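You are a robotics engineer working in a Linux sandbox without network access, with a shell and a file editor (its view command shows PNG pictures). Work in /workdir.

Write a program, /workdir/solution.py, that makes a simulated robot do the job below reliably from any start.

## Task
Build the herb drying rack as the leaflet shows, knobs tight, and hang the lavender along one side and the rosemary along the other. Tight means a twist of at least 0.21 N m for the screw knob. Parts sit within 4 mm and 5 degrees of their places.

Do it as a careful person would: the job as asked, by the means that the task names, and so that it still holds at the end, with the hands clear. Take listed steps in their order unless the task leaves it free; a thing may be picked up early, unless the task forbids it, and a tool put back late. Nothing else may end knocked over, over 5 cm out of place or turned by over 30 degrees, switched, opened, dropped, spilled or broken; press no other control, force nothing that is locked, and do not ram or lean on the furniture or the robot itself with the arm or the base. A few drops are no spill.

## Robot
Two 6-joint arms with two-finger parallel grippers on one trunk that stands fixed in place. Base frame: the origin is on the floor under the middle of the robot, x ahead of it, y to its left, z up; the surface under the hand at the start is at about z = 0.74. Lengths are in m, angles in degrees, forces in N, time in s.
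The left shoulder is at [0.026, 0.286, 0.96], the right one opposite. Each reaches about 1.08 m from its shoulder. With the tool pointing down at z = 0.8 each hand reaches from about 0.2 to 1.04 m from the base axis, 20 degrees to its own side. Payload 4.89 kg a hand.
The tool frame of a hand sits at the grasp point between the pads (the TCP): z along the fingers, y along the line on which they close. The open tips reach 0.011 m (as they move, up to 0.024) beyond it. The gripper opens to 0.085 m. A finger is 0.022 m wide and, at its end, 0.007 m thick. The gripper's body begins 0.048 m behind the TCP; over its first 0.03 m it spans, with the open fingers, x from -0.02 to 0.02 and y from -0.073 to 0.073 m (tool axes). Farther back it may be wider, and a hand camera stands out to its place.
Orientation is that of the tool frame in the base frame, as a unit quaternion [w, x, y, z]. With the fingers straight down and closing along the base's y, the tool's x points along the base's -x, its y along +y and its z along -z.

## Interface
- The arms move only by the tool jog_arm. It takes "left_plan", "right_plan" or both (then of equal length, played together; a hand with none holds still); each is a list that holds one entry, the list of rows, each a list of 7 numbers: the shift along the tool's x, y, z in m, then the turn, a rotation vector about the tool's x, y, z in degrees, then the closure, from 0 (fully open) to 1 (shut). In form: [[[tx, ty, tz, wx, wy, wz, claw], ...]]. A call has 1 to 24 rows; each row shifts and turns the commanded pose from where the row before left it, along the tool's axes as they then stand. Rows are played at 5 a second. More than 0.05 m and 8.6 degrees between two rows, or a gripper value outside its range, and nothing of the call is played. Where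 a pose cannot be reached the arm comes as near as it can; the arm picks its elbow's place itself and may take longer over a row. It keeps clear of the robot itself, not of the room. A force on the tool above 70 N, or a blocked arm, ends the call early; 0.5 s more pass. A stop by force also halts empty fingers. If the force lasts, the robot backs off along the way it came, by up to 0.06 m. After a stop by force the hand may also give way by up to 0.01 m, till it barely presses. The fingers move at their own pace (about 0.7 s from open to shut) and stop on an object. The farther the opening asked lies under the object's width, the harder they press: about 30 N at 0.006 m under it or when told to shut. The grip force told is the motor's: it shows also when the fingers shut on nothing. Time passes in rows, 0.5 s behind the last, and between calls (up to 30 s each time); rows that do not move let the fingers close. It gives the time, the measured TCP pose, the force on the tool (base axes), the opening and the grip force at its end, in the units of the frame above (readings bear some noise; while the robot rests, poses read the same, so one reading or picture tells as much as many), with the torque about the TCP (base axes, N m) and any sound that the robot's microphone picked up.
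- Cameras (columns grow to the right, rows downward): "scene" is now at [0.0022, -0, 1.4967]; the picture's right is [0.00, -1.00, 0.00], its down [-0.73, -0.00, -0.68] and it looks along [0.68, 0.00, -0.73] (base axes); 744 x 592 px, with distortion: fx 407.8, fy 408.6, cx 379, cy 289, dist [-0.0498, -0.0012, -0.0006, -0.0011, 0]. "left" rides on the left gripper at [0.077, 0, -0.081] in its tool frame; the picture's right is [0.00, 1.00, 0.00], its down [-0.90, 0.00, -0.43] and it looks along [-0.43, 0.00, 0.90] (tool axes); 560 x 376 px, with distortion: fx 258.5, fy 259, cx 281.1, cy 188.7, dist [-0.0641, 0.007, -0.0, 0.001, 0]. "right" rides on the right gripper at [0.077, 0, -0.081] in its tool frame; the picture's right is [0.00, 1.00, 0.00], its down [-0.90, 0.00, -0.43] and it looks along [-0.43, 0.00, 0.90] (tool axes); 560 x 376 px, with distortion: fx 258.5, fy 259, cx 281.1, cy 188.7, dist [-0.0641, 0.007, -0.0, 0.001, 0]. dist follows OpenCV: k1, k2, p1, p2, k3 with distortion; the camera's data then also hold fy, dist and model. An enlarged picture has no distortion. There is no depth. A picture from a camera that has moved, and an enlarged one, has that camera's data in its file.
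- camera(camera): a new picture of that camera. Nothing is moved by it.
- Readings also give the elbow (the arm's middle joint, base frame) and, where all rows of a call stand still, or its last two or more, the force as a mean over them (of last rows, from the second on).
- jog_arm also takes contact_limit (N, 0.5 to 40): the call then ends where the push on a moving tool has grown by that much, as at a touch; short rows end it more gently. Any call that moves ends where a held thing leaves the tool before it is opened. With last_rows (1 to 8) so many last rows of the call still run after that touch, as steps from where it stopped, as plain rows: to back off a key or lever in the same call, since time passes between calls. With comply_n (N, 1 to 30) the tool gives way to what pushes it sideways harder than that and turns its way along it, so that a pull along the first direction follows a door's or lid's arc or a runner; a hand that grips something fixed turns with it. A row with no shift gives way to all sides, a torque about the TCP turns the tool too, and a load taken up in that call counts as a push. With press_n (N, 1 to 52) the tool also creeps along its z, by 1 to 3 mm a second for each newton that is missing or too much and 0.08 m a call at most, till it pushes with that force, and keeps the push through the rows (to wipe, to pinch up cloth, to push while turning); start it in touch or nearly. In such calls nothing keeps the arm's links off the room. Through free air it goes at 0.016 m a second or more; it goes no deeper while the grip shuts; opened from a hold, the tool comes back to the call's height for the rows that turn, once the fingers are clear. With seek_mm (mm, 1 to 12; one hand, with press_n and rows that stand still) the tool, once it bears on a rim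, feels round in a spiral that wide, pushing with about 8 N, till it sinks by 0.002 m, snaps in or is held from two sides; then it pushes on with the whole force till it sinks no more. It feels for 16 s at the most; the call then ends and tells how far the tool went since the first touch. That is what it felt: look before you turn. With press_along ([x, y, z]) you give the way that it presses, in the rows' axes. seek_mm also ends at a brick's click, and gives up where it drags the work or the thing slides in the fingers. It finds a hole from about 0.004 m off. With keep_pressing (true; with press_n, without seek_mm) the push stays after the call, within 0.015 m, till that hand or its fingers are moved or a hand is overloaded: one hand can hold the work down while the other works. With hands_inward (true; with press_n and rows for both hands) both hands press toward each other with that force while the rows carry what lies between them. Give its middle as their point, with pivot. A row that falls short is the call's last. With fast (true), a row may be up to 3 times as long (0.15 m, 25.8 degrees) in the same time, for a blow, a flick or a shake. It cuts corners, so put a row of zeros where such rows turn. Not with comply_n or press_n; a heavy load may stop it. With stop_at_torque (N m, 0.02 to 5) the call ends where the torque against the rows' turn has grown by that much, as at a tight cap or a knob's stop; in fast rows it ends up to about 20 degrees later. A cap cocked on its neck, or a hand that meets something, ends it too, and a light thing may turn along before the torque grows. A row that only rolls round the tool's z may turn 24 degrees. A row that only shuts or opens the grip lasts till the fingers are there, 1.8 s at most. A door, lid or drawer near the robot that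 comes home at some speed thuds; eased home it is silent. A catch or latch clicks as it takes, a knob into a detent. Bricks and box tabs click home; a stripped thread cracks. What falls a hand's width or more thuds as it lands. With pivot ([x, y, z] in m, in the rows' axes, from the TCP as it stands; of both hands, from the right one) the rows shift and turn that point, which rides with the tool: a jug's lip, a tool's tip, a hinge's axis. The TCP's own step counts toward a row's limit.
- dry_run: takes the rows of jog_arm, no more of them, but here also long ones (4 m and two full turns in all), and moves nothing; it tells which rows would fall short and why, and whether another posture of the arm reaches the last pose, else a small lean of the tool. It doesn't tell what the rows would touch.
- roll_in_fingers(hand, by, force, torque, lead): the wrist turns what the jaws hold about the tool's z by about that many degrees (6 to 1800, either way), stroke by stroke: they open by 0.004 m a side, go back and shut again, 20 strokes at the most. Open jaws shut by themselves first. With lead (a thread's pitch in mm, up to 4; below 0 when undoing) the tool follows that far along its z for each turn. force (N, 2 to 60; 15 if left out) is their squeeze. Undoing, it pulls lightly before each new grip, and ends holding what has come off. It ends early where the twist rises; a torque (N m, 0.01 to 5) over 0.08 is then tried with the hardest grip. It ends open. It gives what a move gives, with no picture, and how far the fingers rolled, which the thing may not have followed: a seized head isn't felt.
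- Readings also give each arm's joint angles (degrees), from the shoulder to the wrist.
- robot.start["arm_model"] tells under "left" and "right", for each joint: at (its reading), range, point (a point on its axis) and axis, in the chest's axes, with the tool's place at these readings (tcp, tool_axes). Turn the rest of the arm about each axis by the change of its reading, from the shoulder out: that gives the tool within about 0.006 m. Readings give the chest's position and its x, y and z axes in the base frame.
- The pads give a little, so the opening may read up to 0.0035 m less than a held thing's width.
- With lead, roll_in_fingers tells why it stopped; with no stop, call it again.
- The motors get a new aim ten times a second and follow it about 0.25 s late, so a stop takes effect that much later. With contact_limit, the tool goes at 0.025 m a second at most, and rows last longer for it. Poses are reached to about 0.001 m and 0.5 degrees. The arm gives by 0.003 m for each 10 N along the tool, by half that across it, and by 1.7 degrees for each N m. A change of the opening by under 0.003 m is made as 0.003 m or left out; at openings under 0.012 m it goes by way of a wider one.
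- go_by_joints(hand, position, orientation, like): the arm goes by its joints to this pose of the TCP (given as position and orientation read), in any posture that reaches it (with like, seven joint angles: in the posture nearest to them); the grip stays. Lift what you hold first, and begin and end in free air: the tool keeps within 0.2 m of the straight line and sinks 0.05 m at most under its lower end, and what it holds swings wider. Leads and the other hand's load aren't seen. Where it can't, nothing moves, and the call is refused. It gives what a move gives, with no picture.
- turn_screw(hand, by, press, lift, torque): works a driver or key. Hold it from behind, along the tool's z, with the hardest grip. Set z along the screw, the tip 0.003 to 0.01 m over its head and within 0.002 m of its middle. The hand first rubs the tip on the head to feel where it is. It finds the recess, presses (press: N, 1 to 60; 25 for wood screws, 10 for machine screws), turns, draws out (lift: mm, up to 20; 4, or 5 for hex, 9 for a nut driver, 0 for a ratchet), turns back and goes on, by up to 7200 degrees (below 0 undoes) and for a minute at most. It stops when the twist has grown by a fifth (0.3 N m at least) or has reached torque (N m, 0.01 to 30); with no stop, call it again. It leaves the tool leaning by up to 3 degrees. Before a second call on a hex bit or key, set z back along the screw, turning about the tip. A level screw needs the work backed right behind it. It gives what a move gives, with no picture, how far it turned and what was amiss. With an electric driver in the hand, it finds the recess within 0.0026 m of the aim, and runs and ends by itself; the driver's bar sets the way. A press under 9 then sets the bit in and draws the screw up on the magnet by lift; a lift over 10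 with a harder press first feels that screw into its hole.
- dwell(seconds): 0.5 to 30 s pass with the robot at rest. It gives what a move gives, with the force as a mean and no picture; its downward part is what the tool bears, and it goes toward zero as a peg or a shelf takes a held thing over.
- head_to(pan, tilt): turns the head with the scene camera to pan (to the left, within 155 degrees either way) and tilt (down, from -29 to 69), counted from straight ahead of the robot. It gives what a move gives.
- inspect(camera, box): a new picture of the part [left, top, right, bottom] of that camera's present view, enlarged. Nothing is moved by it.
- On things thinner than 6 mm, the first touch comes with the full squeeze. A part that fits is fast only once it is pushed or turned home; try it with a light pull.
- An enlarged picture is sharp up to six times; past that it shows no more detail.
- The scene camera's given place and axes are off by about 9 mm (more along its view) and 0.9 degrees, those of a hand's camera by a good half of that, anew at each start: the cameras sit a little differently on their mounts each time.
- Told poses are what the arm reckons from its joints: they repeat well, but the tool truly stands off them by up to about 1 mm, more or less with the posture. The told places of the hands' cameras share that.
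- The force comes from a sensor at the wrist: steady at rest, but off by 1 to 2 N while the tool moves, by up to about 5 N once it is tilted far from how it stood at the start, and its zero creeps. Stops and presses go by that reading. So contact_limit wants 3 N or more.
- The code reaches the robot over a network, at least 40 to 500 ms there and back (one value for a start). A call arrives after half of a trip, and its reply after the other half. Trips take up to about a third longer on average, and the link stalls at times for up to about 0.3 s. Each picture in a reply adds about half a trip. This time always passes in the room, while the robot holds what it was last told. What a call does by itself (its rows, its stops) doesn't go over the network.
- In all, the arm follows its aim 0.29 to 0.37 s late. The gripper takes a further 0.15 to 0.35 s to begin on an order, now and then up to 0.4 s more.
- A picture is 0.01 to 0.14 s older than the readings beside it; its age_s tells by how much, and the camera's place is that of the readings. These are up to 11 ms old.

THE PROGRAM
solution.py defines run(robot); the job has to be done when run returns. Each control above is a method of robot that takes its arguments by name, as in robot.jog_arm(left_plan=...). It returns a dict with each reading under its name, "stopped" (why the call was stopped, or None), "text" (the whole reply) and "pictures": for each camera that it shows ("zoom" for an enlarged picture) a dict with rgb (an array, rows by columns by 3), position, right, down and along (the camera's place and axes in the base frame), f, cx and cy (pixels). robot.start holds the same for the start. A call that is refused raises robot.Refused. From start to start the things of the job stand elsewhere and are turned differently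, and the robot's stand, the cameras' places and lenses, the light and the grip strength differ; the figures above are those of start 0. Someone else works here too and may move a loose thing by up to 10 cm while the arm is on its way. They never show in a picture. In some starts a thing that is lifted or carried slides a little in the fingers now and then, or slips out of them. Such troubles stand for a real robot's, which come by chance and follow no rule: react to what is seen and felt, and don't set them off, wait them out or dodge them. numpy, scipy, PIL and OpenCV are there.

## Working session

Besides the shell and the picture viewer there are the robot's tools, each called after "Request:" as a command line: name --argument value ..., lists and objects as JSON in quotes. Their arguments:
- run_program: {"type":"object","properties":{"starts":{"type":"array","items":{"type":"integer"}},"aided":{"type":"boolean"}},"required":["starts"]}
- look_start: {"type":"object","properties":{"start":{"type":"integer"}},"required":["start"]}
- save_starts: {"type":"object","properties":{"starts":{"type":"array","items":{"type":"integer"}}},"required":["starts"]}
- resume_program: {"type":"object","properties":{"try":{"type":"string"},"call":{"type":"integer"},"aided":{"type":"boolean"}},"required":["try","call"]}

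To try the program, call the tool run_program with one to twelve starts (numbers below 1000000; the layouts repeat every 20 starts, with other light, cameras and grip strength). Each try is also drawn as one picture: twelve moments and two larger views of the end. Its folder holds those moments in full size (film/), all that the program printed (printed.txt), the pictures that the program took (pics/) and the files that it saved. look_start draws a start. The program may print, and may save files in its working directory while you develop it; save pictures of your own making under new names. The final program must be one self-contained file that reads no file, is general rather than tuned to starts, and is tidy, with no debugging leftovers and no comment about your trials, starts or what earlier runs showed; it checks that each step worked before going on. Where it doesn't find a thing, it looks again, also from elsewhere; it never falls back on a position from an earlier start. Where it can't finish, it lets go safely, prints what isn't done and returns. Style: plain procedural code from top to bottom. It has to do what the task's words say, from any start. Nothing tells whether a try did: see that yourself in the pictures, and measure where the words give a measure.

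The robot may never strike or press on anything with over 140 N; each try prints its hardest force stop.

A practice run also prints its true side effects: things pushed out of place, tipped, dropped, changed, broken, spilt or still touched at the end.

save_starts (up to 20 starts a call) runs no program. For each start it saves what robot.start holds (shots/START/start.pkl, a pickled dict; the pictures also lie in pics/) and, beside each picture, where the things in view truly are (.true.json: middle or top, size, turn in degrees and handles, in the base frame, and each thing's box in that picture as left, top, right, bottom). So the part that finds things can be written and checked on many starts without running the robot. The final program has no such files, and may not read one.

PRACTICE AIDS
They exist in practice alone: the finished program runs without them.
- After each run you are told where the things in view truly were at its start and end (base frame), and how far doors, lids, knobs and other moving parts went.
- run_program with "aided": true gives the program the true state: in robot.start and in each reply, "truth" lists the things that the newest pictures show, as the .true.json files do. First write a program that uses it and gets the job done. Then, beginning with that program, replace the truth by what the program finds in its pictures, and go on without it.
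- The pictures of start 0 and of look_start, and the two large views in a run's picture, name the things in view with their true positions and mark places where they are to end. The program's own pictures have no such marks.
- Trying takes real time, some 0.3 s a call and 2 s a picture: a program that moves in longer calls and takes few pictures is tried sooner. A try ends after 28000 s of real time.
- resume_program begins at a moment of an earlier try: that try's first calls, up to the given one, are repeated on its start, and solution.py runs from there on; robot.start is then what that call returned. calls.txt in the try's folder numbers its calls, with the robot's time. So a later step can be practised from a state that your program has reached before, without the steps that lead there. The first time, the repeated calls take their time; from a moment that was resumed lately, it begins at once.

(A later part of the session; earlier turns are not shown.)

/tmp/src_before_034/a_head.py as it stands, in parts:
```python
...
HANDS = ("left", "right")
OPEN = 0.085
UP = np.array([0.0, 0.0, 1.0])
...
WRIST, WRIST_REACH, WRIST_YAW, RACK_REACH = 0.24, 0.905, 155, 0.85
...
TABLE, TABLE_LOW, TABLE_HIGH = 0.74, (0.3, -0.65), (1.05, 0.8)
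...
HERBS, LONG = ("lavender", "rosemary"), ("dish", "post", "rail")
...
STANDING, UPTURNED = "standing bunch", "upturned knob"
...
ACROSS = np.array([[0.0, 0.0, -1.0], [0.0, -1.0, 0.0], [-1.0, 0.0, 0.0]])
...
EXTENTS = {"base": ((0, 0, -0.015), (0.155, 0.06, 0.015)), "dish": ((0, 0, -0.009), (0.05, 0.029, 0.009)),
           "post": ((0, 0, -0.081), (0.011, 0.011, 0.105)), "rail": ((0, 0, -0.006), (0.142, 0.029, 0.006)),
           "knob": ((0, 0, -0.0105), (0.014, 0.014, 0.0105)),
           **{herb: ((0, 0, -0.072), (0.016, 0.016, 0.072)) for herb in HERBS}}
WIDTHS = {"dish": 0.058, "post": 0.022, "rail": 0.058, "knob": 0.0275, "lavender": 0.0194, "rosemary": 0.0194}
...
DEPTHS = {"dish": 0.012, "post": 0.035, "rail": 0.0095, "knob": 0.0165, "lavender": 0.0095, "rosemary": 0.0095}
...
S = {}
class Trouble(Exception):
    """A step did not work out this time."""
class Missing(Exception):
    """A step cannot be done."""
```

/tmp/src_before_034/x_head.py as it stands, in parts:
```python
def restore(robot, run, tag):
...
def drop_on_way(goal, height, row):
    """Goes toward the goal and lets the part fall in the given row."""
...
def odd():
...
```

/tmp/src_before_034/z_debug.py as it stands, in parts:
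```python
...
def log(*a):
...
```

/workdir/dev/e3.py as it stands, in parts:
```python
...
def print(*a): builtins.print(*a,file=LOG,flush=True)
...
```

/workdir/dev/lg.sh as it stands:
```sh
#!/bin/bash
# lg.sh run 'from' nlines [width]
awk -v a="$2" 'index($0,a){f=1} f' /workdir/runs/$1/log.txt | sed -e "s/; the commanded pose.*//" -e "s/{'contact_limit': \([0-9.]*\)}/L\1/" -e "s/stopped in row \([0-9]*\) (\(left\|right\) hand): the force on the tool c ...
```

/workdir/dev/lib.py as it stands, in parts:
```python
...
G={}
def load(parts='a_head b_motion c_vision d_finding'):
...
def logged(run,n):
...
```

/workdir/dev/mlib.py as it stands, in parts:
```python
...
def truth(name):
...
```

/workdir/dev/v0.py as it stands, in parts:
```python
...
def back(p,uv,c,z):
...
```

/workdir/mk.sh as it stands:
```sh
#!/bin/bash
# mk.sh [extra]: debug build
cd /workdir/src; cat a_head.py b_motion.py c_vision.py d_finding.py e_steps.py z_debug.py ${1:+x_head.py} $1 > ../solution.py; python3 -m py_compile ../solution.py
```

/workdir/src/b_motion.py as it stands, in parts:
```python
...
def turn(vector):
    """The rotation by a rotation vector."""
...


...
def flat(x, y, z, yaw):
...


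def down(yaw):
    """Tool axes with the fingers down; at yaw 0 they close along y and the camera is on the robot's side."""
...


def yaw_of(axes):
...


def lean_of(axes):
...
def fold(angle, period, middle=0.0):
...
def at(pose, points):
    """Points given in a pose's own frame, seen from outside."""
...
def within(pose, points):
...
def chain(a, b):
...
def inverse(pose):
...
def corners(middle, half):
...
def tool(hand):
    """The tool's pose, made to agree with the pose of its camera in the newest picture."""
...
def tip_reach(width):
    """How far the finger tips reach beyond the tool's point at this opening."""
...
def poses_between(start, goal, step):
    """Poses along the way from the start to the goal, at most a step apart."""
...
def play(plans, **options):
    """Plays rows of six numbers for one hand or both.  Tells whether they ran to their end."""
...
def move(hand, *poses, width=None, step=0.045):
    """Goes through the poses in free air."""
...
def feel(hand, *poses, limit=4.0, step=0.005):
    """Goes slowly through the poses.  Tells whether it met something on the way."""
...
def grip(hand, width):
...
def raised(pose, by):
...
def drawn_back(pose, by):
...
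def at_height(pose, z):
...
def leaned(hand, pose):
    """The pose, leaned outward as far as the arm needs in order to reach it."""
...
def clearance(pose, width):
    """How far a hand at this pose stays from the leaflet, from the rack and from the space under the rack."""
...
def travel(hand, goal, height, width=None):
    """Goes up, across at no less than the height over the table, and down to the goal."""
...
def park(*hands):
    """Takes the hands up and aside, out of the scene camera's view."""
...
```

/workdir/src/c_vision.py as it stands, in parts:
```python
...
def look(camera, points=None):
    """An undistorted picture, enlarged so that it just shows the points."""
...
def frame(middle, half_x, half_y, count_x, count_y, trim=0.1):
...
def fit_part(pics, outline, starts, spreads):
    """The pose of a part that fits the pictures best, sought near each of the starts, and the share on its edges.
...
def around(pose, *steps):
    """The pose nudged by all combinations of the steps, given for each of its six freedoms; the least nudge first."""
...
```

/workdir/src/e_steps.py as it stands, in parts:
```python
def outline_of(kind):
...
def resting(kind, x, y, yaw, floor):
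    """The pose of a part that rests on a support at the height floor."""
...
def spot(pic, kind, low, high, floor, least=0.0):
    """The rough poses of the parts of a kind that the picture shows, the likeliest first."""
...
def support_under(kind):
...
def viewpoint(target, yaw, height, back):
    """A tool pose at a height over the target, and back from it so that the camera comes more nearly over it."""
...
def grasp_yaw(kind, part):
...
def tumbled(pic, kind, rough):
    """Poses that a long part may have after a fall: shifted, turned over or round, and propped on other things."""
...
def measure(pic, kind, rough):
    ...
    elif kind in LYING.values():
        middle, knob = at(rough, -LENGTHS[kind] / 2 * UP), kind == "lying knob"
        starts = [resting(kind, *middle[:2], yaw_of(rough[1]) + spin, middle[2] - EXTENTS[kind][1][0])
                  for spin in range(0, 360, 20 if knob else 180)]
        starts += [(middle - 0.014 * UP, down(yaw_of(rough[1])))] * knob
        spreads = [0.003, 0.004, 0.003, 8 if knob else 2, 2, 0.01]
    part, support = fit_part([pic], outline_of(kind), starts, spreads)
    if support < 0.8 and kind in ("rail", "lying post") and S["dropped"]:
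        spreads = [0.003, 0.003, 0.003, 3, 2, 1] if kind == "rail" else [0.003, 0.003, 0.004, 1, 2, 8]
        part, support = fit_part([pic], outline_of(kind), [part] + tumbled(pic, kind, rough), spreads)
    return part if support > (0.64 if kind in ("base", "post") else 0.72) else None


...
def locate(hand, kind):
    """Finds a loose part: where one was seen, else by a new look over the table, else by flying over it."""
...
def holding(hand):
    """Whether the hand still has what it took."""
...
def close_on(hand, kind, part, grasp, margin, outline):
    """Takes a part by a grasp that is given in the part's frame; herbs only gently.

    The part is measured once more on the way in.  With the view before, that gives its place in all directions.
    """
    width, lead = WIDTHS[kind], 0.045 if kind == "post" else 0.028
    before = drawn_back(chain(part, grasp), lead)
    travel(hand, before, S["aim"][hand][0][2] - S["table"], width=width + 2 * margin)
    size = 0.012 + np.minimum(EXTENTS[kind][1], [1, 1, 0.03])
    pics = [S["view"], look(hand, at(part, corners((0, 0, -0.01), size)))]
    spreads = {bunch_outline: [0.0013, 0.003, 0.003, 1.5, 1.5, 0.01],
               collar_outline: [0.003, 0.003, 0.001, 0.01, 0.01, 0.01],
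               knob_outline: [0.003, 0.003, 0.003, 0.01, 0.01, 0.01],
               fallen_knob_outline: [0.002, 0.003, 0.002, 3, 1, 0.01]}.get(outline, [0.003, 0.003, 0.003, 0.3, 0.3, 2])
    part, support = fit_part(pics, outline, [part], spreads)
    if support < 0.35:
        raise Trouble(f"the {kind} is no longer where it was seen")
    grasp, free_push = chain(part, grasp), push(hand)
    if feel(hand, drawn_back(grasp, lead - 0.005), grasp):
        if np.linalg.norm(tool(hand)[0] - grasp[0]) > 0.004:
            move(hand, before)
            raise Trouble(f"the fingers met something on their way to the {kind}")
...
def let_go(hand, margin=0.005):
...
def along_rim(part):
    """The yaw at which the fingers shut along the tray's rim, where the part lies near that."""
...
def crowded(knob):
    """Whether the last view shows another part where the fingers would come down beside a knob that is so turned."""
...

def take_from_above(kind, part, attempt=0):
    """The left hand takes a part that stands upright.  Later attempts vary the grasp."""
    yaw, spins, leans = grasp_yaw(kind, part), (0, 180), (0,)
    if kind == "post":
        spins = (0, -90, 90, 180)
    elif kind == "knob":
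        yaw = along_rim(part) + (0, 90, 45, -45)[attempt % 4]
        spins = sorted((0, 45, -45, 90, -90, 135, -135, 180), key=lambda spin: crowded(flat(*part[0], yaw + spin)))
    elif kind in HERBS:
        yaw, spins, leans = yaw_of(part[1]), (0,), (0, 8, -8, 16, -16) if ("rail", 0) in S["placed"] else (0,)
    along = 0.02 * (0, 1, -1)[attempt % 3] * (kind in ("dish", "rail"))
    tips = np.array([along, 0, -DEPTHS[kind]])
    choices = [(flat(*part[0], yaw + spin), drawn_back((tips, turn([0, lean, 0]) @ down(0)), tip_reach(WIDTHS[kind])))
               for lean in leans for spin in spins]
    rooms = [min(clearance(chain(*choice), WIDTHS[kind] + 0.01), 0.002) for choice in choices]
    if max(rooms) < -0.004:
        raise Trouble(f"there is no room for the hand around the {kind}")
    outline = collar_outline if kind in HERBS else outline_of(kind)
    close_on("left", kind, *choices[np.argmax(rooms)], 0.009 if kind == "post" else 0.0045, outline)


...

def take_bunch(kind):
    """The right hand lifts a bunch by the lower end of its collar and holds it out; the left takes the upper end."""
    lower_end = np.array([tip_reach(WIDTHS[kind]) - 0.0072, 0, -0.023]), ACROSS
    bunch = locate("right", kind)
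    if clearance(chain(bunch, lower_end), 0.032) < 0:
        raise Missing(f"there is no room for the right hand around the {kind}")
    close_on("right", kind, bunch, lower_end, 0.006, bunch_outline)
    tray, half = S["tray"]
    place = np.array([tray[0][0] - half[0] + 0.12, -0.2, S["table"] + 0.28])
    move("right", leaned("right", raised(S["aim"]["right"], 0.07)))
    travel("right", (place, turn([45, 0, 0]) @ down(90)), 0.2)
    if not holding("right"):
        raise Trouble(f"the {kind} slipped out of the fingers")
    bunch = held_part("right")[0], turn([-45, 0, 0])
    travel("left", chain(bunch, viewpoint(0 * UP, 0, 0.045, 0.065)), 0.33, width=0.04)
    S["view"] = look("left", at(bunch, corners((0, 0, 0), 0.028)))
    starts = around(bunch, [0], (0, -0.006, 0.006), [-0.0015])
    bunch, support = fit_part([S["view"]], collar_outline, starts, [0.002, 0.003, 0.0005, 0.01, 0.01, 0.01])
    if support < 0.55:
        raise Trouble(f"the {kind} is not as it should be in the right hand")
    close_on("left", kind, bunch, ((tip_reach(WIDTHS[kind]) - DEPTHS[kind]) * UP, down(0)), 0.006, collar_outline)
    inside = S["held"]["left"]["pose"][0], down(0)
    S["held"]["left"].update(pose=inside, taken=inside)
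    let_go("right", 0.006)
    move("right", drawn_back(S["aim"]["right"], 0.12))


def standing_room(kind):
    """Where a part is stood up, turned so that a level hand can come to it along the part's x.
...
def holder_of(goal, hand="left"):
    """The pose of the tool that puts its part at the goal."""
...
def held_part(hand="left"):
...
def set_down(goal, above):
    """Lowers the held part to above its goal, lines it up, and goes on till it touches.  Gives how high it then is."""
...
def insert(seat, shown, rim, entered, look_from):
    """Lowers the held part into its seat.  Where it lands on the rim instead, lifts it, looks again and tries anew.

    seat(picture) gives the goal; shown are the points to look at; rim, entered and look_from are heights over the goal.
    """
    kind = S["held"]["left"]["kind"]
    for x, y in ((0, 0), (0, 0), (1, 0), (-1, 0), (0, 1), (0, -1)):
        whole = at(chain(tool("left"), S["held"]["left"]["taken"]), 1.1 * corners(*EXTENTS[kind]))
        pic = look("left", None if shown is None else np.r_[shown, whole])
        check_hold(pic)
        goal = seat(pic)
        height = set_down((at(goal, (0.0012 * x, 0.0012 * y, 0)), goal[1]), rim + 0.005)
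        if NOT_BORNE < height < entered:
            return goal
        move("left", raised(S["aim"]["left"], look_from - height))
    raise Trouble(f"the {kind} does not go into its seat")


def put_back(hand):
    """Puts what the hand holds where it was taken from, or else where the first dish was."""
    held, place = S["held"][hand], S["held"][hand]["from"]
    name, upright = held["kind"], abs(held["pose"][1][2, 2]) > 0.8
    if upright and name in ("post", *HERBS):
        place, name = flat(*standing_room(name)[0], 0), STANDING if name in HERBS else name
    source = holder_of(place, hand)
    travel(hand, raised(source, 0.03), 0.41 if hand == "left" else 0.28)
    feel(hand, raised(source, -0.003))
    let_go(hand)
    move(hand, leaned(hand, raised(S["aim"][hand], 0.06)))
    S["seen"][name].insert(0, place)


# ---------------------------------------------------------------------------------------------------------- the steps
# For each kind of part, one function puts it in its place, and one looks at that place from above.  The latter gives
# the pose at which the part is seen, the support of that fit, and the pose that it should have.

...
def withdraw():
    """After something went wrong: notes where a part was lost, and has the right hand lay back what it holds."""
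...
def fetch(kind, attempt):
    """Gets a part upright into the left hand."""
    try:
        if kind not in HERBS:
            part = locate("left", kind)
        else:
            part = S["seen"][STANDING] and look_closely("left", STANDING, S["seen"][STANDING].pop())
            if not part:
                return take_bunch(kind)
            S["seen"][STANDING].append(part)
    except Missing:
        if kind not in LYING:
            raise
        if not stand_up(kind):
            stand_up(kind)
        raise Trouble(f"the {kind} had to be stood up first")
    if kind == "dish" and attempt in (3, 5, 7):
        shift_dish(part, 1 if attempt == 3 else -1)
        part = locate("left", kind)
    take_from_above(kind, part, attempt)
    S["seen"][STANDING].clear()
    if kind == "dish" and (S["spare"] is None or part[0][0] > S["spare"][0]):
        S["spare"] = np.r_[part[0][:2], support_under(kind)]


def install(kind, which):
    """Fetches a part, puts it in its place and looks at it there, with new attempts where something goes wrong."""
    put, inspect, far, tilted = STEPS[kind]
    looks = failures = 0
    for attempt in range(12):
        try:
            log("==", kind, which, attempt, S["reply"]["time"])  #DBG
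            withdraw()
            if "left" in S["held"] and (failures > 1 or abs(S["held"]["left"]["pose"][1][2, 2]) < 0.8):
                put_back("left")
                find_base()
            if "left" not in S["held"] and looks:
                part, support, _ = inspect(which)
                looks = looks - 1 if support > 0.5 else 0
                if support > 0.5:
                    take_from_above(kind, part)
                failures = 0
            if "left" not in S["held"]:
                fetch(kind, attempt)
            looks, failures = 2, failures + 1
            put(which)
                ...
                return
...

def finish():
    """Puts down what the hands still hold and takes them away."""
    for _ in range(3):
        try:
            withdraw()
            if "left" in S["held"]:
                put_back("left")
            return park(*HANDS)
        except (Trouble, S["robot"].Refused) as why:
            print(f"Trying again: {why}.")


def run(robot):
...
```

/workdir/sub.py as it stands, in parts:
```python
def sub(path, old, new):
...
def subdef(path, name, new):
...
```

View /tmp/a.png

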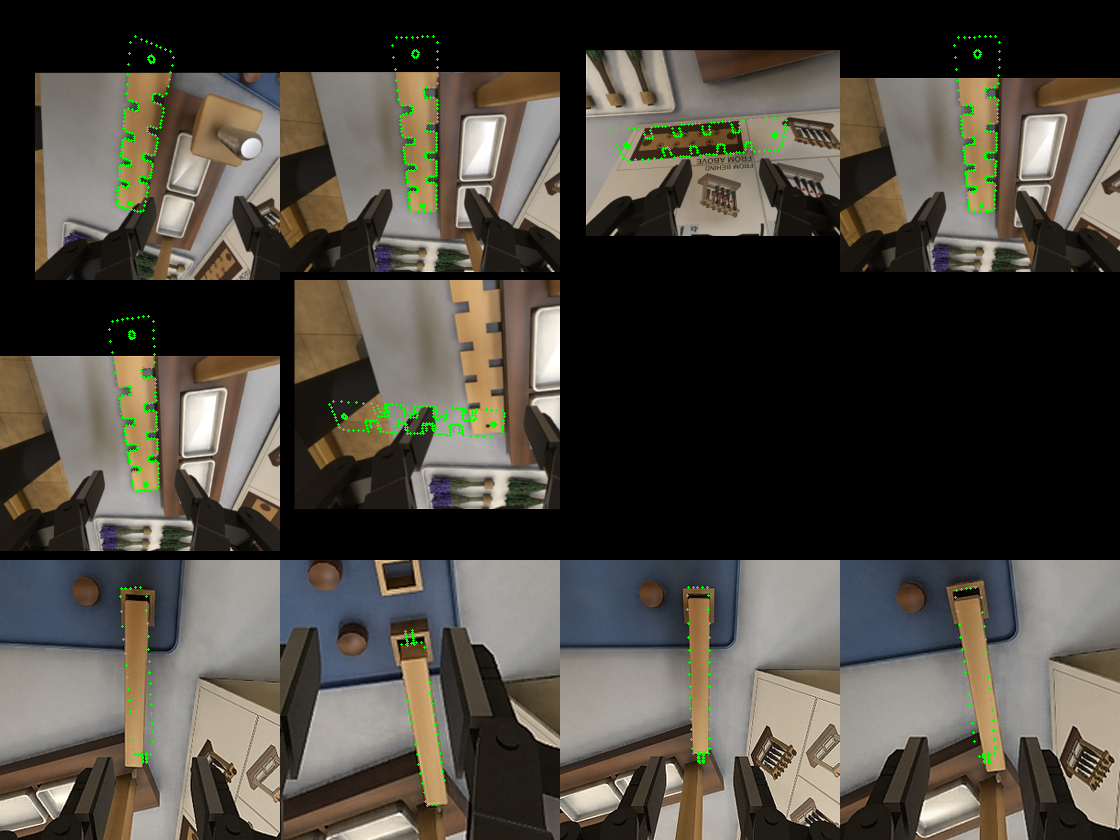

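```bash
cd /workdir; cat > dev/t30.py <<'EOF'
import pickle,sys
run,name=sys.argv[1:3]
with open(f'/workdir/runs/{run}/truth.pkl','rb') as f:
    while True:
        try: n,t,things=pickle.load(f)
        except EOFError: break
        if str(n) in sys.argv[3:]:
            for th in things:
                if name in th['name']: print(n,{k:v for k,v in th.items() if k!='box'})
EOF
python3 dev/t30.py 033_start61 post 36 38; dev/lg.sh 033_start61 '== post' 120 170 | grep -v "^ t=" | tail -42; python3 dev/ov.py /workdir/runs/033_start61 2 36r 38r 40r 42r
```

```text
36 {'name': 'rack post', 'centre': [0.736, 0.129, 0.851], 'size': [0.022, 0.022, 0.209], 'yaw': -69.0, 'tilt': 0, 'foot_top_z': [0.747, 0.956]}
36 {'name': 'rack post', 'centre': [0.746, 0.251, 0.779], 'size': [0.022, 0.022, 0.209], 'yaw': -90.0, 'tilt': 88, 'foot_top_z': [0.763, 0.794]}
38 {'name': 'rack post', 'centre': [0.736, 0.129, 0.851], 'size': [0.022, 0.022, 0.209], 'yaw': -69.0, 'tilt': 0, 'foot_top_z': [0.747, 0.956]}
38 {'name': 'rack post', 'centre': [0.746, 0.251, 0.779], 'size': [0.022, 0.022, 0.209], 'yaw': -90.0, 'tilt': 88, 'foot_top_z': [0.763, 0.794]}
miss [ 1.6 0.6 -0. ]
miss [-0.2 0.5 -0. ]
set_down [ 0.2 -0.5 0.2]
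pic 27 left f=778
FIT [27] post sup=0.93 m=17 at=[736.1 129.7 931.6] yaw=20.1 d=[ 0.2 -0. 0.2] [ 0.2 -0.1 -0.2] err=[ 0.1 1. -0.4] tilt=0
confirm post 1 [ 0.2 -0. 0.2] [ 0.2 -0.1 -0.2] 0.93
== post -1 0 165.8
pic 28 scene f=508
spot post []
pic 29 left f=231
spot post [[0.175, 0.405, 0.155, 0.0]]
pic 30 left f=231
spot post []
pic 31 left f=231
spot post [[0.135, 0.405, 0.517, 0.0]]
pic 32 left f=231
spot post [[0.347, 0.495, 0.51, 0.0]]
FIT [32] post sup=0.60 m=8 at=[496.6 511.6 931.2] yaw=-0.2 d=[1.6 1.6 2.3] [ 0.1 0. -0.2] err=[-249.4 260.7 71.2] tilt=88
pic 33 right f=231
spot post []
pic 34 right f=231
spot post [[0.12, 0.403, -0.488, 0.0], [0.103, 0.403, -0.593, 0.0]]
pic 35 scene f=508
spot lying post [[0.548, 0.768, 0.27, 93.0], [0.167, 0.683, 0.49, 18.0], [0.164, 0.743, 0.477, 81.0], [0.163, 0.548, 0.49, 21.0], [0.148, 0.74, 0.422, 84.0], [0.131, 0.75
pic 36 left f=231
spot lying post [[0.348, 0.742, 0.252, 93.0], [0.18, 0.742, 0.202, 96.0], [0.162, 0.742, 0.302, 99.0]]
FIT [36] lying_post sup=0.70 m=2 at=[743.4 154. 757.8] yaw=90.1 d=[4. 4.1 5.1] [-2.9 -0.5 -0. ] err=[ -2.7 -16.1 -20.5] tilt=88
pic 37 left f=231
spot lying post [[0.223, 0.557, 0.494, 18.0], [0.194, 0.667, 0.499, 165.0], [0.132, 0.717, 0.491, 159.0]]
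pic 38 left f=231
spot lying post [[0.403, 0.743, 0.273, 90.0], [0.194, 0.668, 0.498, 165.0], [0.157, 0.745, 0.323, 81.0], [0.122, 0.718, 0.503, 27.0]]
FIT [38] lying_post sup=0.56 m=6 at=[742.7 181.2 754. ] yaw=89.6 d=[ 0.1 0.3 -1. ] [-0.4 -0.6 0. ] err=[ -2.8 11.2 -24.2] tilt=88
pic 39 left f=231
spot lying post [[0.507, 0.75, 0.252, 90.0], [0.24, 0.588, -0.223, 87.0], [0.186, 0.748, 0.302, 81.0], [0.164, 0.585, -0.273, 90.0], [0.152, 0.59, -0.173, 87.0], [0.146, 
pic 40 left f=231
spot lying post [[0.356, 0.745, 0.267, 90.0], [0.208, 0.745, 0.217, 96.0], [0.107, 0.747, 0.167, 90.0]]
FIT [40] lying_post sup=0.61 m=4 at=[744.3 174.2 755.8] yaw=89.8 d=[ 2. 0.7 -0.2] [-0.2 -1.4 -0. ] err=[ -1.4 4.2 -21.1] tilt=88
pic 41 left f=231
spot lying post [[0.153, 0.585, -0.233, 87.0], [0.105, 0.583, -0.283, 87.0]]
pic 42 left f=231
spot lying post [[0.403, 0.743, 0.253, 93.0], [0.174, 0.745, 0.303, 81.0], [0.163, 0.743, 0.201, 96.0], [0.107, 0.648, 0.128, 90.0]]
FIT [42] lying_post sup=0.57 m=4 at=[742.7 163.1 753.9] yaw=89.8 d=[ 0.1 5. -3.1] [-3.2 0.4 -0. ] err=[ -3.1 -6.9 -25.6] tilt=88
```

View /tmp/a.png

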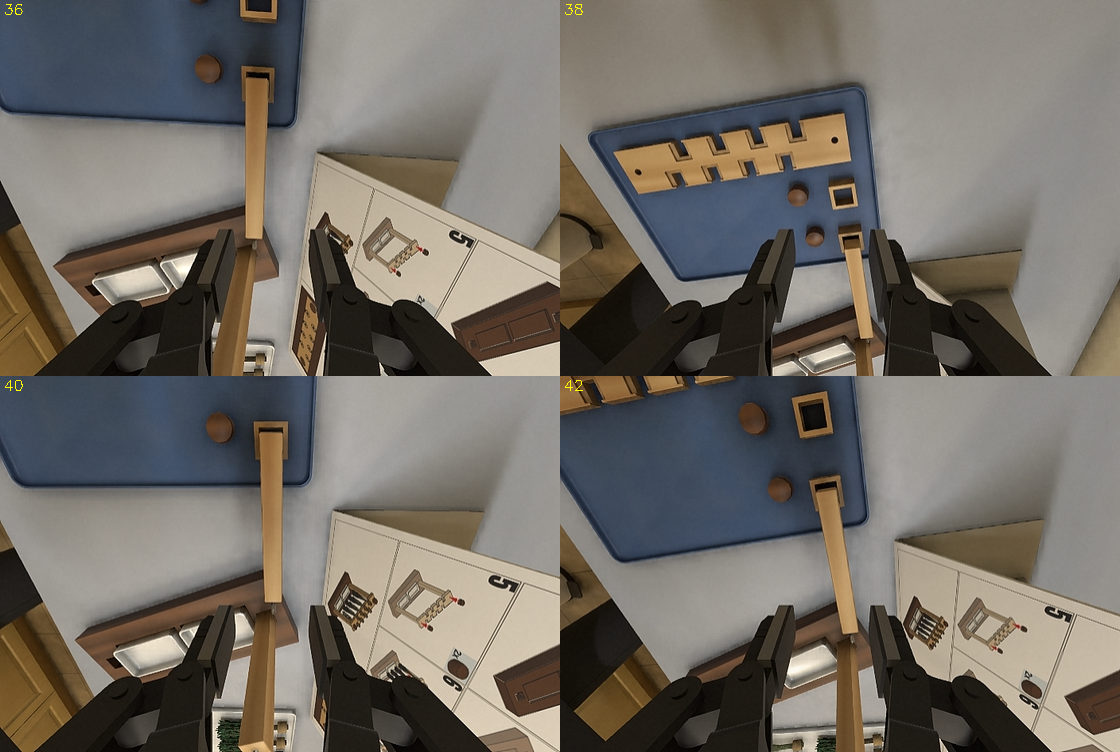

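```bash
cd /workdir/dev; cat > t31.py <<'EOF'
import lib, sys, pickle, numpy as np, cv2
G = lib.load('a_head b_motion c_vision d_finding e_steps'); globals().update(G)
G["log_job"] = lambda pics, o, st, sp, part, sup, m: G.update(last=(o, part, sup, m))
run="033_start61"
G["S"].update(pickle.load(open(f"/workdir/runs/{run}/state_dish.pkl", "rb")))
true=resting("lying post",0.746,0.2628,90.0,0.779-0.011)
print(true)
pics={n:lib.logged(run,n) for n in (36,38,40,42)}
for ns in ([36],[38],[40],[42],[36,40],[40,42],[38,42]):
    fit_part([pics[n] for n in ns],lying_post_outline,around(true,[0],[0],[0],[0],(0,2,-2)),[0.003,0.003,0.003,1,2,3]); o,part,sup,m=G["last"]
    print(ns,(part[0]*1e3).round(1),part[1][2].round(2),round(sup,2),round(m,1))
    rough=spot(pics[ns[0]],"lying post",TABLE_LOW,TABLE_HIGH,support_under("post"),0.25)[0]
    fit_part([pics[n] for n in ns],lying_post_outline,tumbled(pics[ns[0]],"lying post",rough),[0.003,0.003,0.004,1,2,3]); o,part,sup,m=G["last"]
    print('   search',(part[0]*1e3).round(1),part[1][2].round(2),round(yaw_of(part[1])),round(sup,2),round(m,1))
EOF
python3 t31.py
```

```text
(array([0.746 , 0.1698, 0.779 ]), array([[ 3.74939946e-33, -1.00000000e+00, -6.12323400e-17],
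       [ 6.12323400e-17,  6.12323400e-17, -1.00000000e+00],
       [ 1.00000000e+00,  0.00000000e+00,  6.12323400e-17]]))
[36] [745.6 169.1 778. ] [1.   0.01 0.02] 0.89 15.2
   search [752.5 183.5 800. ] [ 0.97 -0.    0.26] 95 0.59 -2.3
[38] [745.2 169.  778.9] [ 1.   -0.01  0.08] 0.96 16.4
   search [743.7 342.1 756.3] [ 1.   -0.   -0.08] -90 0.87 15.3
[40] [746.2 169.3 777.9] [1.   0.01 0.05] 0.87 14.8
   search [746.6 178.2 791.7] [0.99 0.01 0.12] 90 0.91 14.4
[42] [745.9 169.1 777.9] [ 1. -0. -0.] 0.81 14.2
   search [734.5 166.5 753.4] [1.   0.01 0.  ] 86 0.57 -1.3
[36, 40] [745.9 169.1 777.8] [1.   0.02 0.02] 0.85 14.2
   search [757.9 179.9 777. ] [1.   0.   0.09] 96 0.44 -3.6
[40, 42] [746.  169.  777.7] [ 1.   -0.    0.02] 0.76 13.2
   search [746.1 169.  777.8] [ 1.   -0.    0.02] 90 0.76 12.1
[38, 42] [745.6 169.  778.3] [ 1.   -0.02  0.03] 0.76 11.8
   search [743.4 353.8 755.4] [ 0.99 -0.03 -0.13] -90 0.69 8.4
```

```bash
cd /workdir; cat > /tmp/ed3.py <<'EOF'
from sub import *
sub('e_steps.py','''else [0.003, 0.003, 0.004, 1, 2, 8]''','''else [0.003, 0.004, 0.004, 2.5, 2, 3]''')
sub('e_steps.py','''    before = drawn_back(chain(part, grasp), lead)
    travel(hand, before, S["aim"][hand][0][2] - S["table"], width=width + 2 * margin)
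''','''    before, height = drawn_back(chain(part, grasp), lead), S["aim"][hand][0][2] - S["table"]
    way = poses_between(S["aim"][hand], at_height(before, S["table"] + height), 0.01)
    clear = all(clearance(pose, width + 2 * margin) > 0 for pose in way)
    travel(hand, before, height if clear else max(height, 0.27), width=width + 2 * margin)
''')
sub('e_steps.py','''.get(outline, [0.003, 0.003, 0.003, 0.3, 0.3, 2])''','''.get(outline, [0.003, 0.003, 0.003, 0.3, 0.3, 2])''')
subdef('e_steps.py','take_from_above','''
def upper_face(kind, part):
    """The pose of a part's face that is up; level, unless the part clearly leans."""
    if part[1][2, 2] < 0:
        part = chain(part, (2 * np.array(EXTENTS[kind][0]), turn([180, 0, 0])))
    if kind in ("dish", "rail") and lean_of(part[1]) > 2.5:
        return chain(part, flat(0, 0, 0, 180 * (abs(fold(yaw_of(part[1]), 360, -30)) > 90)))
    return flat(*part[0], yaw_of(part[1]) if kind in HERBS else grasp_yaw(kind, part))


def take_from_above(kind, part, attempt=0):
    """The left hand takes a part that stands upright or lies on its face.  Later attempts vary the grasp."""
    face, spins, leans, alongs = upper_face(kind, part), (0, 180), (0,), (0,)
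    if kind == "post":
        spins = (0, -90, 90, 180)
    elif kind == "knob":
        face = flat(*face[0], along_rim(part) + (0, 90, 45, -45)[attempt % 4])
        spins = sorted((0, 45, -45, 90, -90, 135, -135, 180), key=lambda spin: crowded(chain(face, flat(0, 0, 0, spin))))
    elif kind in HERBS:
        spins, leans = (0,), (0, 8, -8, 16, -16) if ("rail", 0) in S["placed"] else (0,)
    else:
        alongs = np.linspace(-1, 1, 13 if kind == "rail" else 5) * (EXTENTS[kind][1][0] - 0.014)
        alongs = sorted(alongs, key=lambda along: abs(along - 0.02 * (0, 1, -1)[attempt % 3]))
    choices = [(chain(face, flat(0, 0, 0, spin)),
                drawn_back(((along, 0, -DEPTHS[kind]), turn([0, lean, 0]) @ down(0)), tip_reach(WIDTHS[kind])))
               for along in alongs for lean in leans for spin in spins]
    choices = [choice for choice in choices if abs(yaw_of(chain(*choice)[1])) < WRIST_YAW]
    rooms = [min(clearance(chain(*choice), WIDTHS[kind] + 0.01), 0.002) for choice in choices]
    if max(rooms) < -0.004:
        raise Trouble(f"there is no room for the hand around the {kind}")
    face, grasp = choices[np.argmax(rooms)]
    if part[1][2, 2] < 0:
        flip = 2 * np.array(EXTENTS[kind][0]), turn([180, 0, 0])
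        face, grasp = chain(face, flip), chain(flip, grasp)
    outline = collar_outline if kind in HERBS else outline_of(kind)
    close_on("left", kind, face, grasp, 0.009 if kind == "post" else 0.0045, outline)
''')
EOF
python3 /tmp/ed3.py; grep -n "def drawn_back" -A2 src/b_motion.py; python3 - <<'EOF'
import pickle
st=pickle.load(open('/workdir/shots/0/start.pkl','rb'))
for j in st['arm_model']['right']['joints'] if 'joints' in st['arm_model']['right'] else st['arm_model']['right']: print(j)
EOF
```

```text
174:def drawn_back(pose, by):
175-    return pose[0] - by * pose[1][:, 2], pose[1]
176-
at
range
point
axis
slides
tcp
tool_axes
```

```bash
cd /workdir; cat > /tmp/ed4.py <<'EOF'
from sub import *
sub('e_steps.py','''def upper_face(kind, part):
    """The pose of a part's face that is up; level, unless the part clearly leans."""
    if part[1][2, 2] < 0:
        part = chain(part, (2 * np.array(EXTENTS[kind][0]), turn([180, 0, 0])))
''','''def upper_side(kind, part):
    """The side of a part that is up, as a pose in the part's frame.  It is its own inverse."""
    return (2 * np.array(EXTENTS[kind][0]), turn([180, 0, 0])) if part[1][2, 2] < 0 else flat(0, 0, 0, 0)


def squared(kind, part):
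    """A part's pose, turned to suit the wrist; level, unless the part clearly leans."""
''')
sub('e_steps.py','''    face, spins, leans, alongs = upper_face(kind, part), (0, 180), (0,), (0,)
''','''    side, spins, leans, alongs = upper_side(kind, part), (0, 180), (0,), (0,)
    face = squared(kind, chain(part, side))
''')
sub('e_steps.py','''        alongs = np.linspace(-1, 1, 13 if kind == "rail" else 5) * (EXTENTS[kind][1][0] - 0.014)
        alongs = sorted(alongs, key=lambda along: abs(along - 0.02 * (0, 1, -1)[attempt % 3]))
''','''        wish = 0.02 * (0, 1, -1)[attempt % 3] * (1 + attempt // 2 * (kind == "rail"))
        alongs = np.linspace(-1, 1, 13 if kind == "rail" else 5) * (EXTENTS[kind][1][0] - 0.014)
        alongs = sorted(alongs, key=lambda along: abs(along - wish))
''')
sub('e_steps.py','''    if part[1][2, 2] < 0:
        flip = 2 * np.array(EXTENTS[kind][0]), turn([180, 0, 0])
        face, grasp = chain(face, flip), chain(flip, grasp)
    outline = collar_outline if kind in HERBS else outline_of(kind)
    close_on("left", kind, face, grasp, 0.009 if kind == "post" else 0.0045, outline)
''','''    outline = collar_outline if kind in HERBS else outline_of(kind)
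    close_on("left", kind, chain(face, side), chain(side, grasp), 0.009 if kind == "post" else 0.0045, outline)
''')
subdef('e_steps.py','take_bunch','''
def held_out(height, yaw):
    """The right hand's pose for giving something to the left hand."""
    tray, half = S["tray"]
    return np.array([tray[0][0] - half[0] + 0.12, -0.2, S["table"] + height]), turn([45, 0, 0]) @ down(yaw)


def take_over(kind, part):
    """The left hand takes a part by its top out of the right hand, at right angles to that hand."""
    if not holding("right"):
        raise Trouble(f"the {kind} slipped out of the fingers")
    if kind in HERBS:
        outline, view, size = collar_outline, viewpoint(0 * UP, 0, 0.045, 0.065), 0.028
        starts, spreads = around(part, [0], (0, -0.006, 0.006), [-0.0015]), [0.002, 0.003, 0.0005, 0.01, 0.01, 0.01]
    else:
        outline, view, size = outline_of(kind), viewpoint(0 * UP, 0, 0.08, 0.0), np.add(EXTENTS[kind][1], 0.02)
        starts, spreads = around(part, [0], [0], (0, -0.006, -0.012)), [0.002, 0.002, 0.003, 1, 2, 1]
    travel("left", chain(part, view), max(0.33, part[0][2] - S["table"]), width=WIDTHS[kind] + 0.02)
    S["view"] = look("left", at(part, corners((0, 0, 0), size)))
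    part, support = fit_part([S["view"]], outline, starts, spreads)
    if support < 0.55:
        raise Trouble(f"the {kind} is not as it should be in the right hand")
    close_on("left", kind, part, ((tip_reach(WIDTHS[kind]) - DEPTHS[kind]) * UP, down(0)), 0.006, outline)
    inside = S["held"]["left"]["pose"][0], down(0)
    S["held"]["left"].update(pose=inside, taken=inside)
    let_go("right", 0.006)
    move("right", drawn_back(S["aim"]["right"], 0.12))


def take_bunch(kind):
    """The right hand lifts a bunch by the lower end of its collar and holds it out; the left takes the upper end."""
    lower_end = np.array([tip_reach(WIDTHS[kind]) - 0.0072, 0, -0.023]), ACROSS
    bunch = locate("right", kind)
    if clearance(chain(bunch, lower_end), 0.032) < 0:
        raise Missing(f"there is no room for the right hand around the {kind}")
    close_on("right", kind, bunch, lower_end, 0.006, bunch_outline)
    move("right", leaned("right", raised(S["aim"]["right"], 0.07)))
    travel("right", held_out(0.28, 90), 0.2)
    take_over(kind, (held_part("right")[0], turn([-45, 0, 0])))


def turn_over(kind):
    """The right hand takes an upturned part out of the left by one end, rolls it over and gives it back."""
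    width, half = WIDTHS[kind], EXTENTS[kind][1]
    if "left" in S["held"]:
        held, station = S["held"]["left"], held_out(0.42, -90)
        if inverse(held["pose"])[0][0] > 0.01:
            held["pose"] = chain(held["pose"], flat(0, 0, 0, 180))
        by_end = np.array([half[0] - 0.028 + tip_reach(width), 0, -half[2]]), ACROSS
        carry(chain(station, inverse(by_end)), 0.33)
        station = chain(held_part(), by_end)
        travel("right", drawn_back(station, 0.045), 0.45, width=OPEN)
        if feel("right", station) or not width - 0.0045 < grip("right", 0) < width + 0.003:
            grip("right", OPEN)
            move("right", drawn_back(station, 0.1))
            raise Trouble(f"the right hand did not get hold of the {kind}")
        S["held"]["right"] = {**held, "pose": inverse(by_end), "from": raised(held_part(), -0.2)}
        let_go("left", 0.008)
    move("left", drawn_back(tool("left"), 0.07))
    move("right", held_out(0.42, 90))
    take_over(kind, held_part("right"))
    park("right")
''')
subdef('e_steps.py','put_back','''
def put_back(hand):
    """Puts what the hand holds where it first was, or else where the first dish was."""
    held, place = S["held"][hand], S["held"][hand]["from"]
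    name, upright = held["kind"], hand == "left" and held["pose"][1][2, 2] < -0.8
    if upright and name in ("post", *HERBS):
        place, name = flat(*standing_room(name)[0], 0), STANDING if name in HERBS else name
    elif upright:
        place = S["home"] or place
    source = holder_of(place, hand)
    above = leaned(hand, at_height(source, max(source[0][2] + 0.03, S["table"] + 0.28)))
    travel(hand, above, 0.41 if hand == "left" else 0.28)
    feel(hand, raised(source, 0.03), step=0.045) or feel(hand, raised(source, -0.003))
    let_go(hand)
    move(hand, leaned(hand, raised(S["aim"][hand], 0.06)))
    S["seen"][name].insert(0, place)
''')
sub('e_steps.py','''        height = set_down((at(goal, (0.0012 * x, 0.0012 * y, 0)), goal[1]), rim + 0.005)
''','''        height = set_down((at(goal, (0.0012 * x, 0.0012 * y, 0)), goal[1]), rim + 0.005)
        if kind == "knob" and height >= entered:
            play({"left": [[0.0] * 6] * 8}, press_n=4)
            height = held_part()[0][2] - goal[0][2]
''')
sub('e_steps.py','''            let_go(hand)
    if "right" in S["held"]:
''','''            let_go(hand)
            S["dropped"] = True
    if "right" in S["held"] and S["held"]["right"]["kind"] in HERBS:
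''')
sub('e_steps.py','''    take_from_above(kind, part, attempt)
    S["seen"][STANDING].clear()
''','''    take_from_above(kind, part, attempt)
    S["seen"][STANDING].clear()
    S["home"] = S["home"] or S["held"]["left"]["from"]
''')
sub('e_steps.py','''    looks = failures = 0
''','''    looks = failures = 0
    S.update(home=None, dropped=False)
''')
sub('e_steps.py','''            if "left" not in S["held"]:
                fetch(kind, attempt)
''','''            if not S["held"]:
                fetch(kind, attempt)
            if "right" in S["held"] or S["held"]["left"]["pose"][1][2, 2] > 0:
                turn_over(kind)
''')
subdef('e_steps.py','finish','''
def finish():
    """Puts down what the hands still hold and takes them away."""
    for _ in range(2):
        try:
            withdraw()
            for hand in list(S["held"]):
                put_back(hand)
            return park(*HANDS)
        except (Trouble, Missing, S["robot"].Refused) as why:
            print(f"The hands are not yet free: {why}.")
''')
EOF
python3 /tmp/ed4.py
cat > src/x_exp.py <<'EOF'

RUN, KIND_, ROWS = "033_start79", "rail", [14, 9, 5, 16, 12]
real_carry = carry
def carry(goal, height):
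    if ROWS and S.get("armed") and S["held"]["left"]["pose"][1][2, 2] < -0.8:
        S["armed"] = False
        row = ROWS.pop(0); drop_on_way(goal, height, row); print("dropped in row", row, where(KIND_)); log("DROPPED")
        raise Trouble("dropped")
    real_carry(goal, height)
def where(name):
    return [(t["name"].split()[-1], (1e3 * within(S["base"], t["centre"])).round().astype(int).tolist(), round(fold(t["yaw"] - yaw_of(S["base"][1]), 180)), t["tilt"]) for t in (odd() and 0) or S["truth"] if "centre" in t and name in t["name"]]
def run(robot):
    restore(robot, RUN, "post"); S.update(knocks=0, home=None, dropped=True)
    S["seen"]["rail"] = [resting("rail", 0.517, 0.221, 96, 0.744)]
    S["held"] = {}
    for hand in HANDS: S["aim"][hand] = tool(hand)
    S["home"] = flat(0.569, 0.568, 0.7566, -1)
    try:
        fetch("rail", 0); turn_over("rail"); install("rail", 0); print("ok")
    except (Trouble, Missing) as why:
        print("failed", why)
    park(*HANDS)
EOF
./mk.sh x_exp.py; grep -n "stopped\|18[0-9]\.\|19[0-9]\." runs/033_start79/calls.txt | head
```

```text
96:96 180.3 s jog_arm
97:97 182.5 s jog_arm
98:98 186.4 s jog_arm
99:99 188.3 s jog_arm
100:100 191.6 s jog_arm
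101:101 191.8 s inspect
102:102 196.1 s jog_arm
103:103 196.3 s inspect
```

Request:
resume_program --try "033_start79" --call 99 --aided true

```text
start 79: the program ran to its end; ended at 268 s after 34 calls; force stops 0; side effects: none; picture: runs/034_start79/film.png
truly, at the start (base frame, m): herb rack base middle [0.615, 0.18, 0.755], turned -82.0 degrees; rack post middle [0.692, 0.493, 0.848], turned -91.0 degrees; bud dish middle [0.454, 0.459, 0.753], turned -91.0 degrees; rack post middle [0.69, 0.419, 0.848], turned -91.0 degrees; bud dish middle [0.544, 0.457, 0.753], turned -91.0 degrees; slotted rail middle [0.568, 0.569, 0.75], turned -1.0 degrees; lavender bunch middle [0.479, -0.059, 0.756], turned -92.0 degrees; lavender bunch middle [0.478, -0.115, 0.756], turned -92.0 degrees; lavender bunch middle [0.477, -0.171, 0.756], turned -92.0 degrees; lavender bunch middle [0.475, -0.227, 0.756], turned -92.0 degrees; rosemary bunch middle [0.649, -0.063, 0.756], turned -92.0 degrees; rosemary bunch middle [0.648, -0.119, 0.756], turned -92.0 degrees; rosemary bunch middle [0.647, -0.175, 0.756], turned -92.0 degrees; rosemary bunch middle [0.645, -0.231, 0.756], turned -92.0 degrees; screw knob middle [0.625, 0.505, 0.754], turned 86.0 degrees; screw knob middle [0.633, 0.39, 0.754], turned 22.0 degrees
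truly, at the end (base frame, m): herb rack base middle [0.615, 0.18, 0.755], turned -82.0 degrees; rack post middle [0.598, 0.305, 0.851], turned -82.0 degrees; bud dish middle [0.623, 0.126, 0.774], turned -82.0 degrees; rack post middle [0.633, 0.056, 0.851], turned -82.0 degrees; bud dish middle [0.608, 0.235, 0.774], turned -82.0 degrees; slotted rail middle [0.616, 0.181, 0.938], turned -82.0 degrees; lavender bunch middle [0.479, -0.059, 0.756], turned -92.0 degrees; lavender bunch middle [0.478, -0.115, 0.756], turned -92.0 degrees; lavender bunch middle [0.477, -0.171, 0.756], turned -92.0 degrees; lavender bunch middle [0.475, -0.227, 0.756], turned -92.0 degrees; rosemary bunch middle [0.649, -0.063, 0.756], turned -92.0 degrees; rosemary bunch middle [0.648, -0.119, 0.756], turned -92.0 degrees; rosemary bunch middle [0.647, -0.175, 0.756], turned -92.0 degrees; rosemary bunch middle [0.645, -0.231, 0.756], turned -92.0 degrees; screw knob middle [0.625, 0.505, 0.754], turned 86.0 degrees; screw knob middle [0.633, 0.39, 0.754], turned 22.0 degrees
ok
```

```bash
cd /workdir; dev/lg.sh 034_start79 '' 70 190 | sed 's/T=\[[^]]*\]//'
```

```text
 t=191 l p=[519. 201.1 886.4] z=[-0. -0.1] yaw=-84.1 F=[-0.2, -0.1, 0.8]  w=40.5 g=0 
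pic 1 left f=231
spot rail [[0.252, 0.52, 0.214, 96.0]]
FIT [1] rail sup=0.31 m=-6 at=[518.6 212.1 754.3] yaw=-83.6 d=[ 1.3 -1. -1.1] [-0.2 -0.3 0.4] err=[ 1.6 -9.9 2.3] tilt=180
FIT [1] rail sup=0.98 m=17 at=[517.5 221.3 740.3] yaw=96.6 d=[ -9.3 -0. -14. ] [-179.5 -0.2 0.5] err=[ 0.5 -0.7 0.3] tilt=180
 t=202 l p=[502.3 349.5 790.9] z=[-0.1 0.1] yaw=-83.6 F=[0.5, 0.3, 0.9]  w=67.6 g=0 
pic 2 left f=286
FIT [1, 2] rail sup=0.96 m=15 at=[517.5 221.4 740.5] yaw=96.6 d=[-0. -0. -0.3] [0. 0.1 0. ] err=[ 0.5 -0.6 0.5] tilt=180
 t=204 l p=[502.4 349.2 763.1] z=[-0. 0.] yaw=-83.6 F=[-0.4, 0.0, 0.7]  w=67.6 g=0 L4.0 
 t=207 l p=[502.3 349.3 763.2] z=[0. 0.1] yaw=-83.6 F=[0.1, 0.2, 0.0]  w=58.0 g=33 
 t=211 l p=[536.2 -2.8 985.9] z=[ 0.2 -40.1] yaw=-90.0 F=[-0.7, 4.0, 0.3]  w=58.0 g=34 
 t=215 r p=[ 535.9 -233.6 1190.4] z=[-0.2 40.6] yaw=-89.7 F=[-1.6, 1.8, 1.2]  w=85.1 g=0 
 t=218 r p=[ 536.2 -201. 1158.9] z=[-0.2 40.6] yaw=-89.7 F=[-1.2, 1.4, 1.4]  w=85.1 g=0 L4.0 
 t=221 r p=[ 536.3 -201.1 1158.9] z=[-0.2 40.6] yaw=-89.7 F=[-1.4, 1.3, 1.6]  w=58.0 g=34 
 t=222 l p=[536.3 -2.9 985.5] z=[ 0.1 -40.4] yaw=-90.0 F=[-0.4, 4.1, 1.0]  w=74.3 g=0 
 t=224 l p=[ 536.4 46.2 1035.2] z=[ 0.1 -40.4] yaw=-90.0 F=[-0.7, 4.6, 0.9]  w=74.3 g=0 
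 t=229 r p=[ 536. -199.9 1160. ] z=[-0. 40.6] yaw=80.2 F=[-1.6, 2.2, 0.3]  w=58.0 g=34 
 t=231 r p=[ 536. -199.8 1160. ] z=[-0.1 40.6] yaw=90.1 F=[-1.6, 1.7, 1.0]  w=58.0 g=34 
 t=233 l p=[ 536.4 -45.1 1126.4] z=[ 0.2 -40.3] yaw=-90.0 F=[-0.8, 4.5, 1.3]  w=78.4 g=0 
pic 3 left f=231
FIT [3] rail sup=0.90 m=14 at=[ 535.8 -100.3 1070.3] yaw=-89.9 d=[-0.6 -0. 0.7] [-0.1 -0. 0.1] err=[-0.2 -0.5 1. ] tilt=45
 t=235 l p=[ 535.7 -72.8 1097.3] z=[ -0.2 -40.5] yaw=-90.1 F=[-0.6, 4.1, 1.7]  w=70.4 g=0 
pic 4 left f=231
FIT [3, 4] rail sup=0.88 m=14 at=[ 535.8 -100.3 1070. ] yaw=-89.9 d=[-0.1 0. -0.2] [ 0. -0.1 -0. ] err=[-0.2 -0.6 0.8] tilt=45
 t=238 l p=[ 536.2 -93.4 1077. ] z=[ -0.3 -40.4] yaw=-90.1 F=[-0.5, 4.3, 1.3]  w=70.4 g=0 L4.0 
 t=240 l p=[ 536.2 -93.4 1077. ] z=[ -0.2 -40.4] yaw=-90.0 F=[-1.3, 4.8, 1.7]  w=58.0 g=34 
 t=241 r p=[ 536.1 -199.8 1160.1] z=[-0.1 40.6] yaw=90.1 F=[-1.4, 2.0, 0.8]  w=70.4 g=0 
 t=243 r p=[ 535.5 -284.7 1245.2] z=[ 0. 40.6] yaw=90.1 F=[-1.1, 2.3, 1.0]  w=70.8 g=0 
 t=247 r p=[ 399.9 -499.7 1148.6] z=[0.3 0.4] yaw=0.0 F=[0.5, 0.8, -0.3]  w=70.8 g=0 
== rail 0 0 247.1
 t=250 l p=[615.1 180.4 998.7] z=[-0.1 -0.1] yaw=-81.9 F=[0.0, 0.6, 0.9]  w=58.0 g=34 
pic 5 left f=231
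FIT [5] rail sup=0.93 m=12 at=[615.6 180.6 988.4] yaw=-81.8 d=[-0.1 -0.1 -0.5] [ 0.1 -0.1 -0. ] err=[ 0.6 -0.5 0.4] tilt=0
 t=252 l p=[616.4 179.6 982.8] z=[-0.1 -0.2] yaw=-81.8 F=[0.1, 0.0, 0.9]  w=58.0 g=34 L4.0 
 t=254 l p=[616.3 179.6 982.8] z=[-0.1 -0.2] yaw=-81.8 F=[0.2, 0.0, 1.1]  w=58.0 g=34 
miss [ 0.6 0.5 -0. ]
 t=255 l p=[617.1 181.1 982.3] z=[-0.1 -0.2] yaw=-81.8 F=[0.4, 0.1, 1.0]  w=58.0 g=34 
miss [-0.2 -1. -0. ]
 t=256 l p=[617.5 180.1 982.6] z=[-0.1 -0.2] yaw=-82.3 F=[-0.1, 0.0, 1.1]  w=58.0 g=34 
miss [-0.6 -0. -0. ]
 t=259 l p=[617.4 180.1 954.3] z=[-0.1 -0.2] yaw=-82.3 F=[-0.2, -0.1, 2.0]  w=58.0 g=34 L3.0 ['TOUCH8
set_down [ 0.5 0. -0.5]
 t=260 l p=[617.4 180.1 954.3] z=[-0.1 -0.2] yaw=-82.3 F=[0.0, 0.2, 0.8]  w=68.3 g=0 
 t=264 l p=[ 616.8 180.1 1044.9] z=[-0. 0.1] yaw=7.9 F=[0.4, 0.5, 0.2]  w=68.3 g=0 
pic 6 left f=231
FIT [6] rail sup=0.93 m=15 at=[617.1 179.5 944.5] yaw=-82.3 d=[0.7 0.2 0. ] [-0.1 -0. -0.1] err=[ 1.1 -1.5 0.5] tilt=0
confirm rail 0 [0.7 0.2 0. ] [-0.1 -0. -0.1] 0.93
 t=268 l p=[ 399.2 498.2 1150.1] z=[ 0.1 -0. ] yaw=0.2 F=[0.7, 0.1, 0.2]  w=68.3 g=0 
 t=268 r p=[ 400.1 -499.8 1149.3] z=[-0. -0.3] yaw=0.1 F=[0.1, 0.5, -0.3]  w=70.8 g=0 
```

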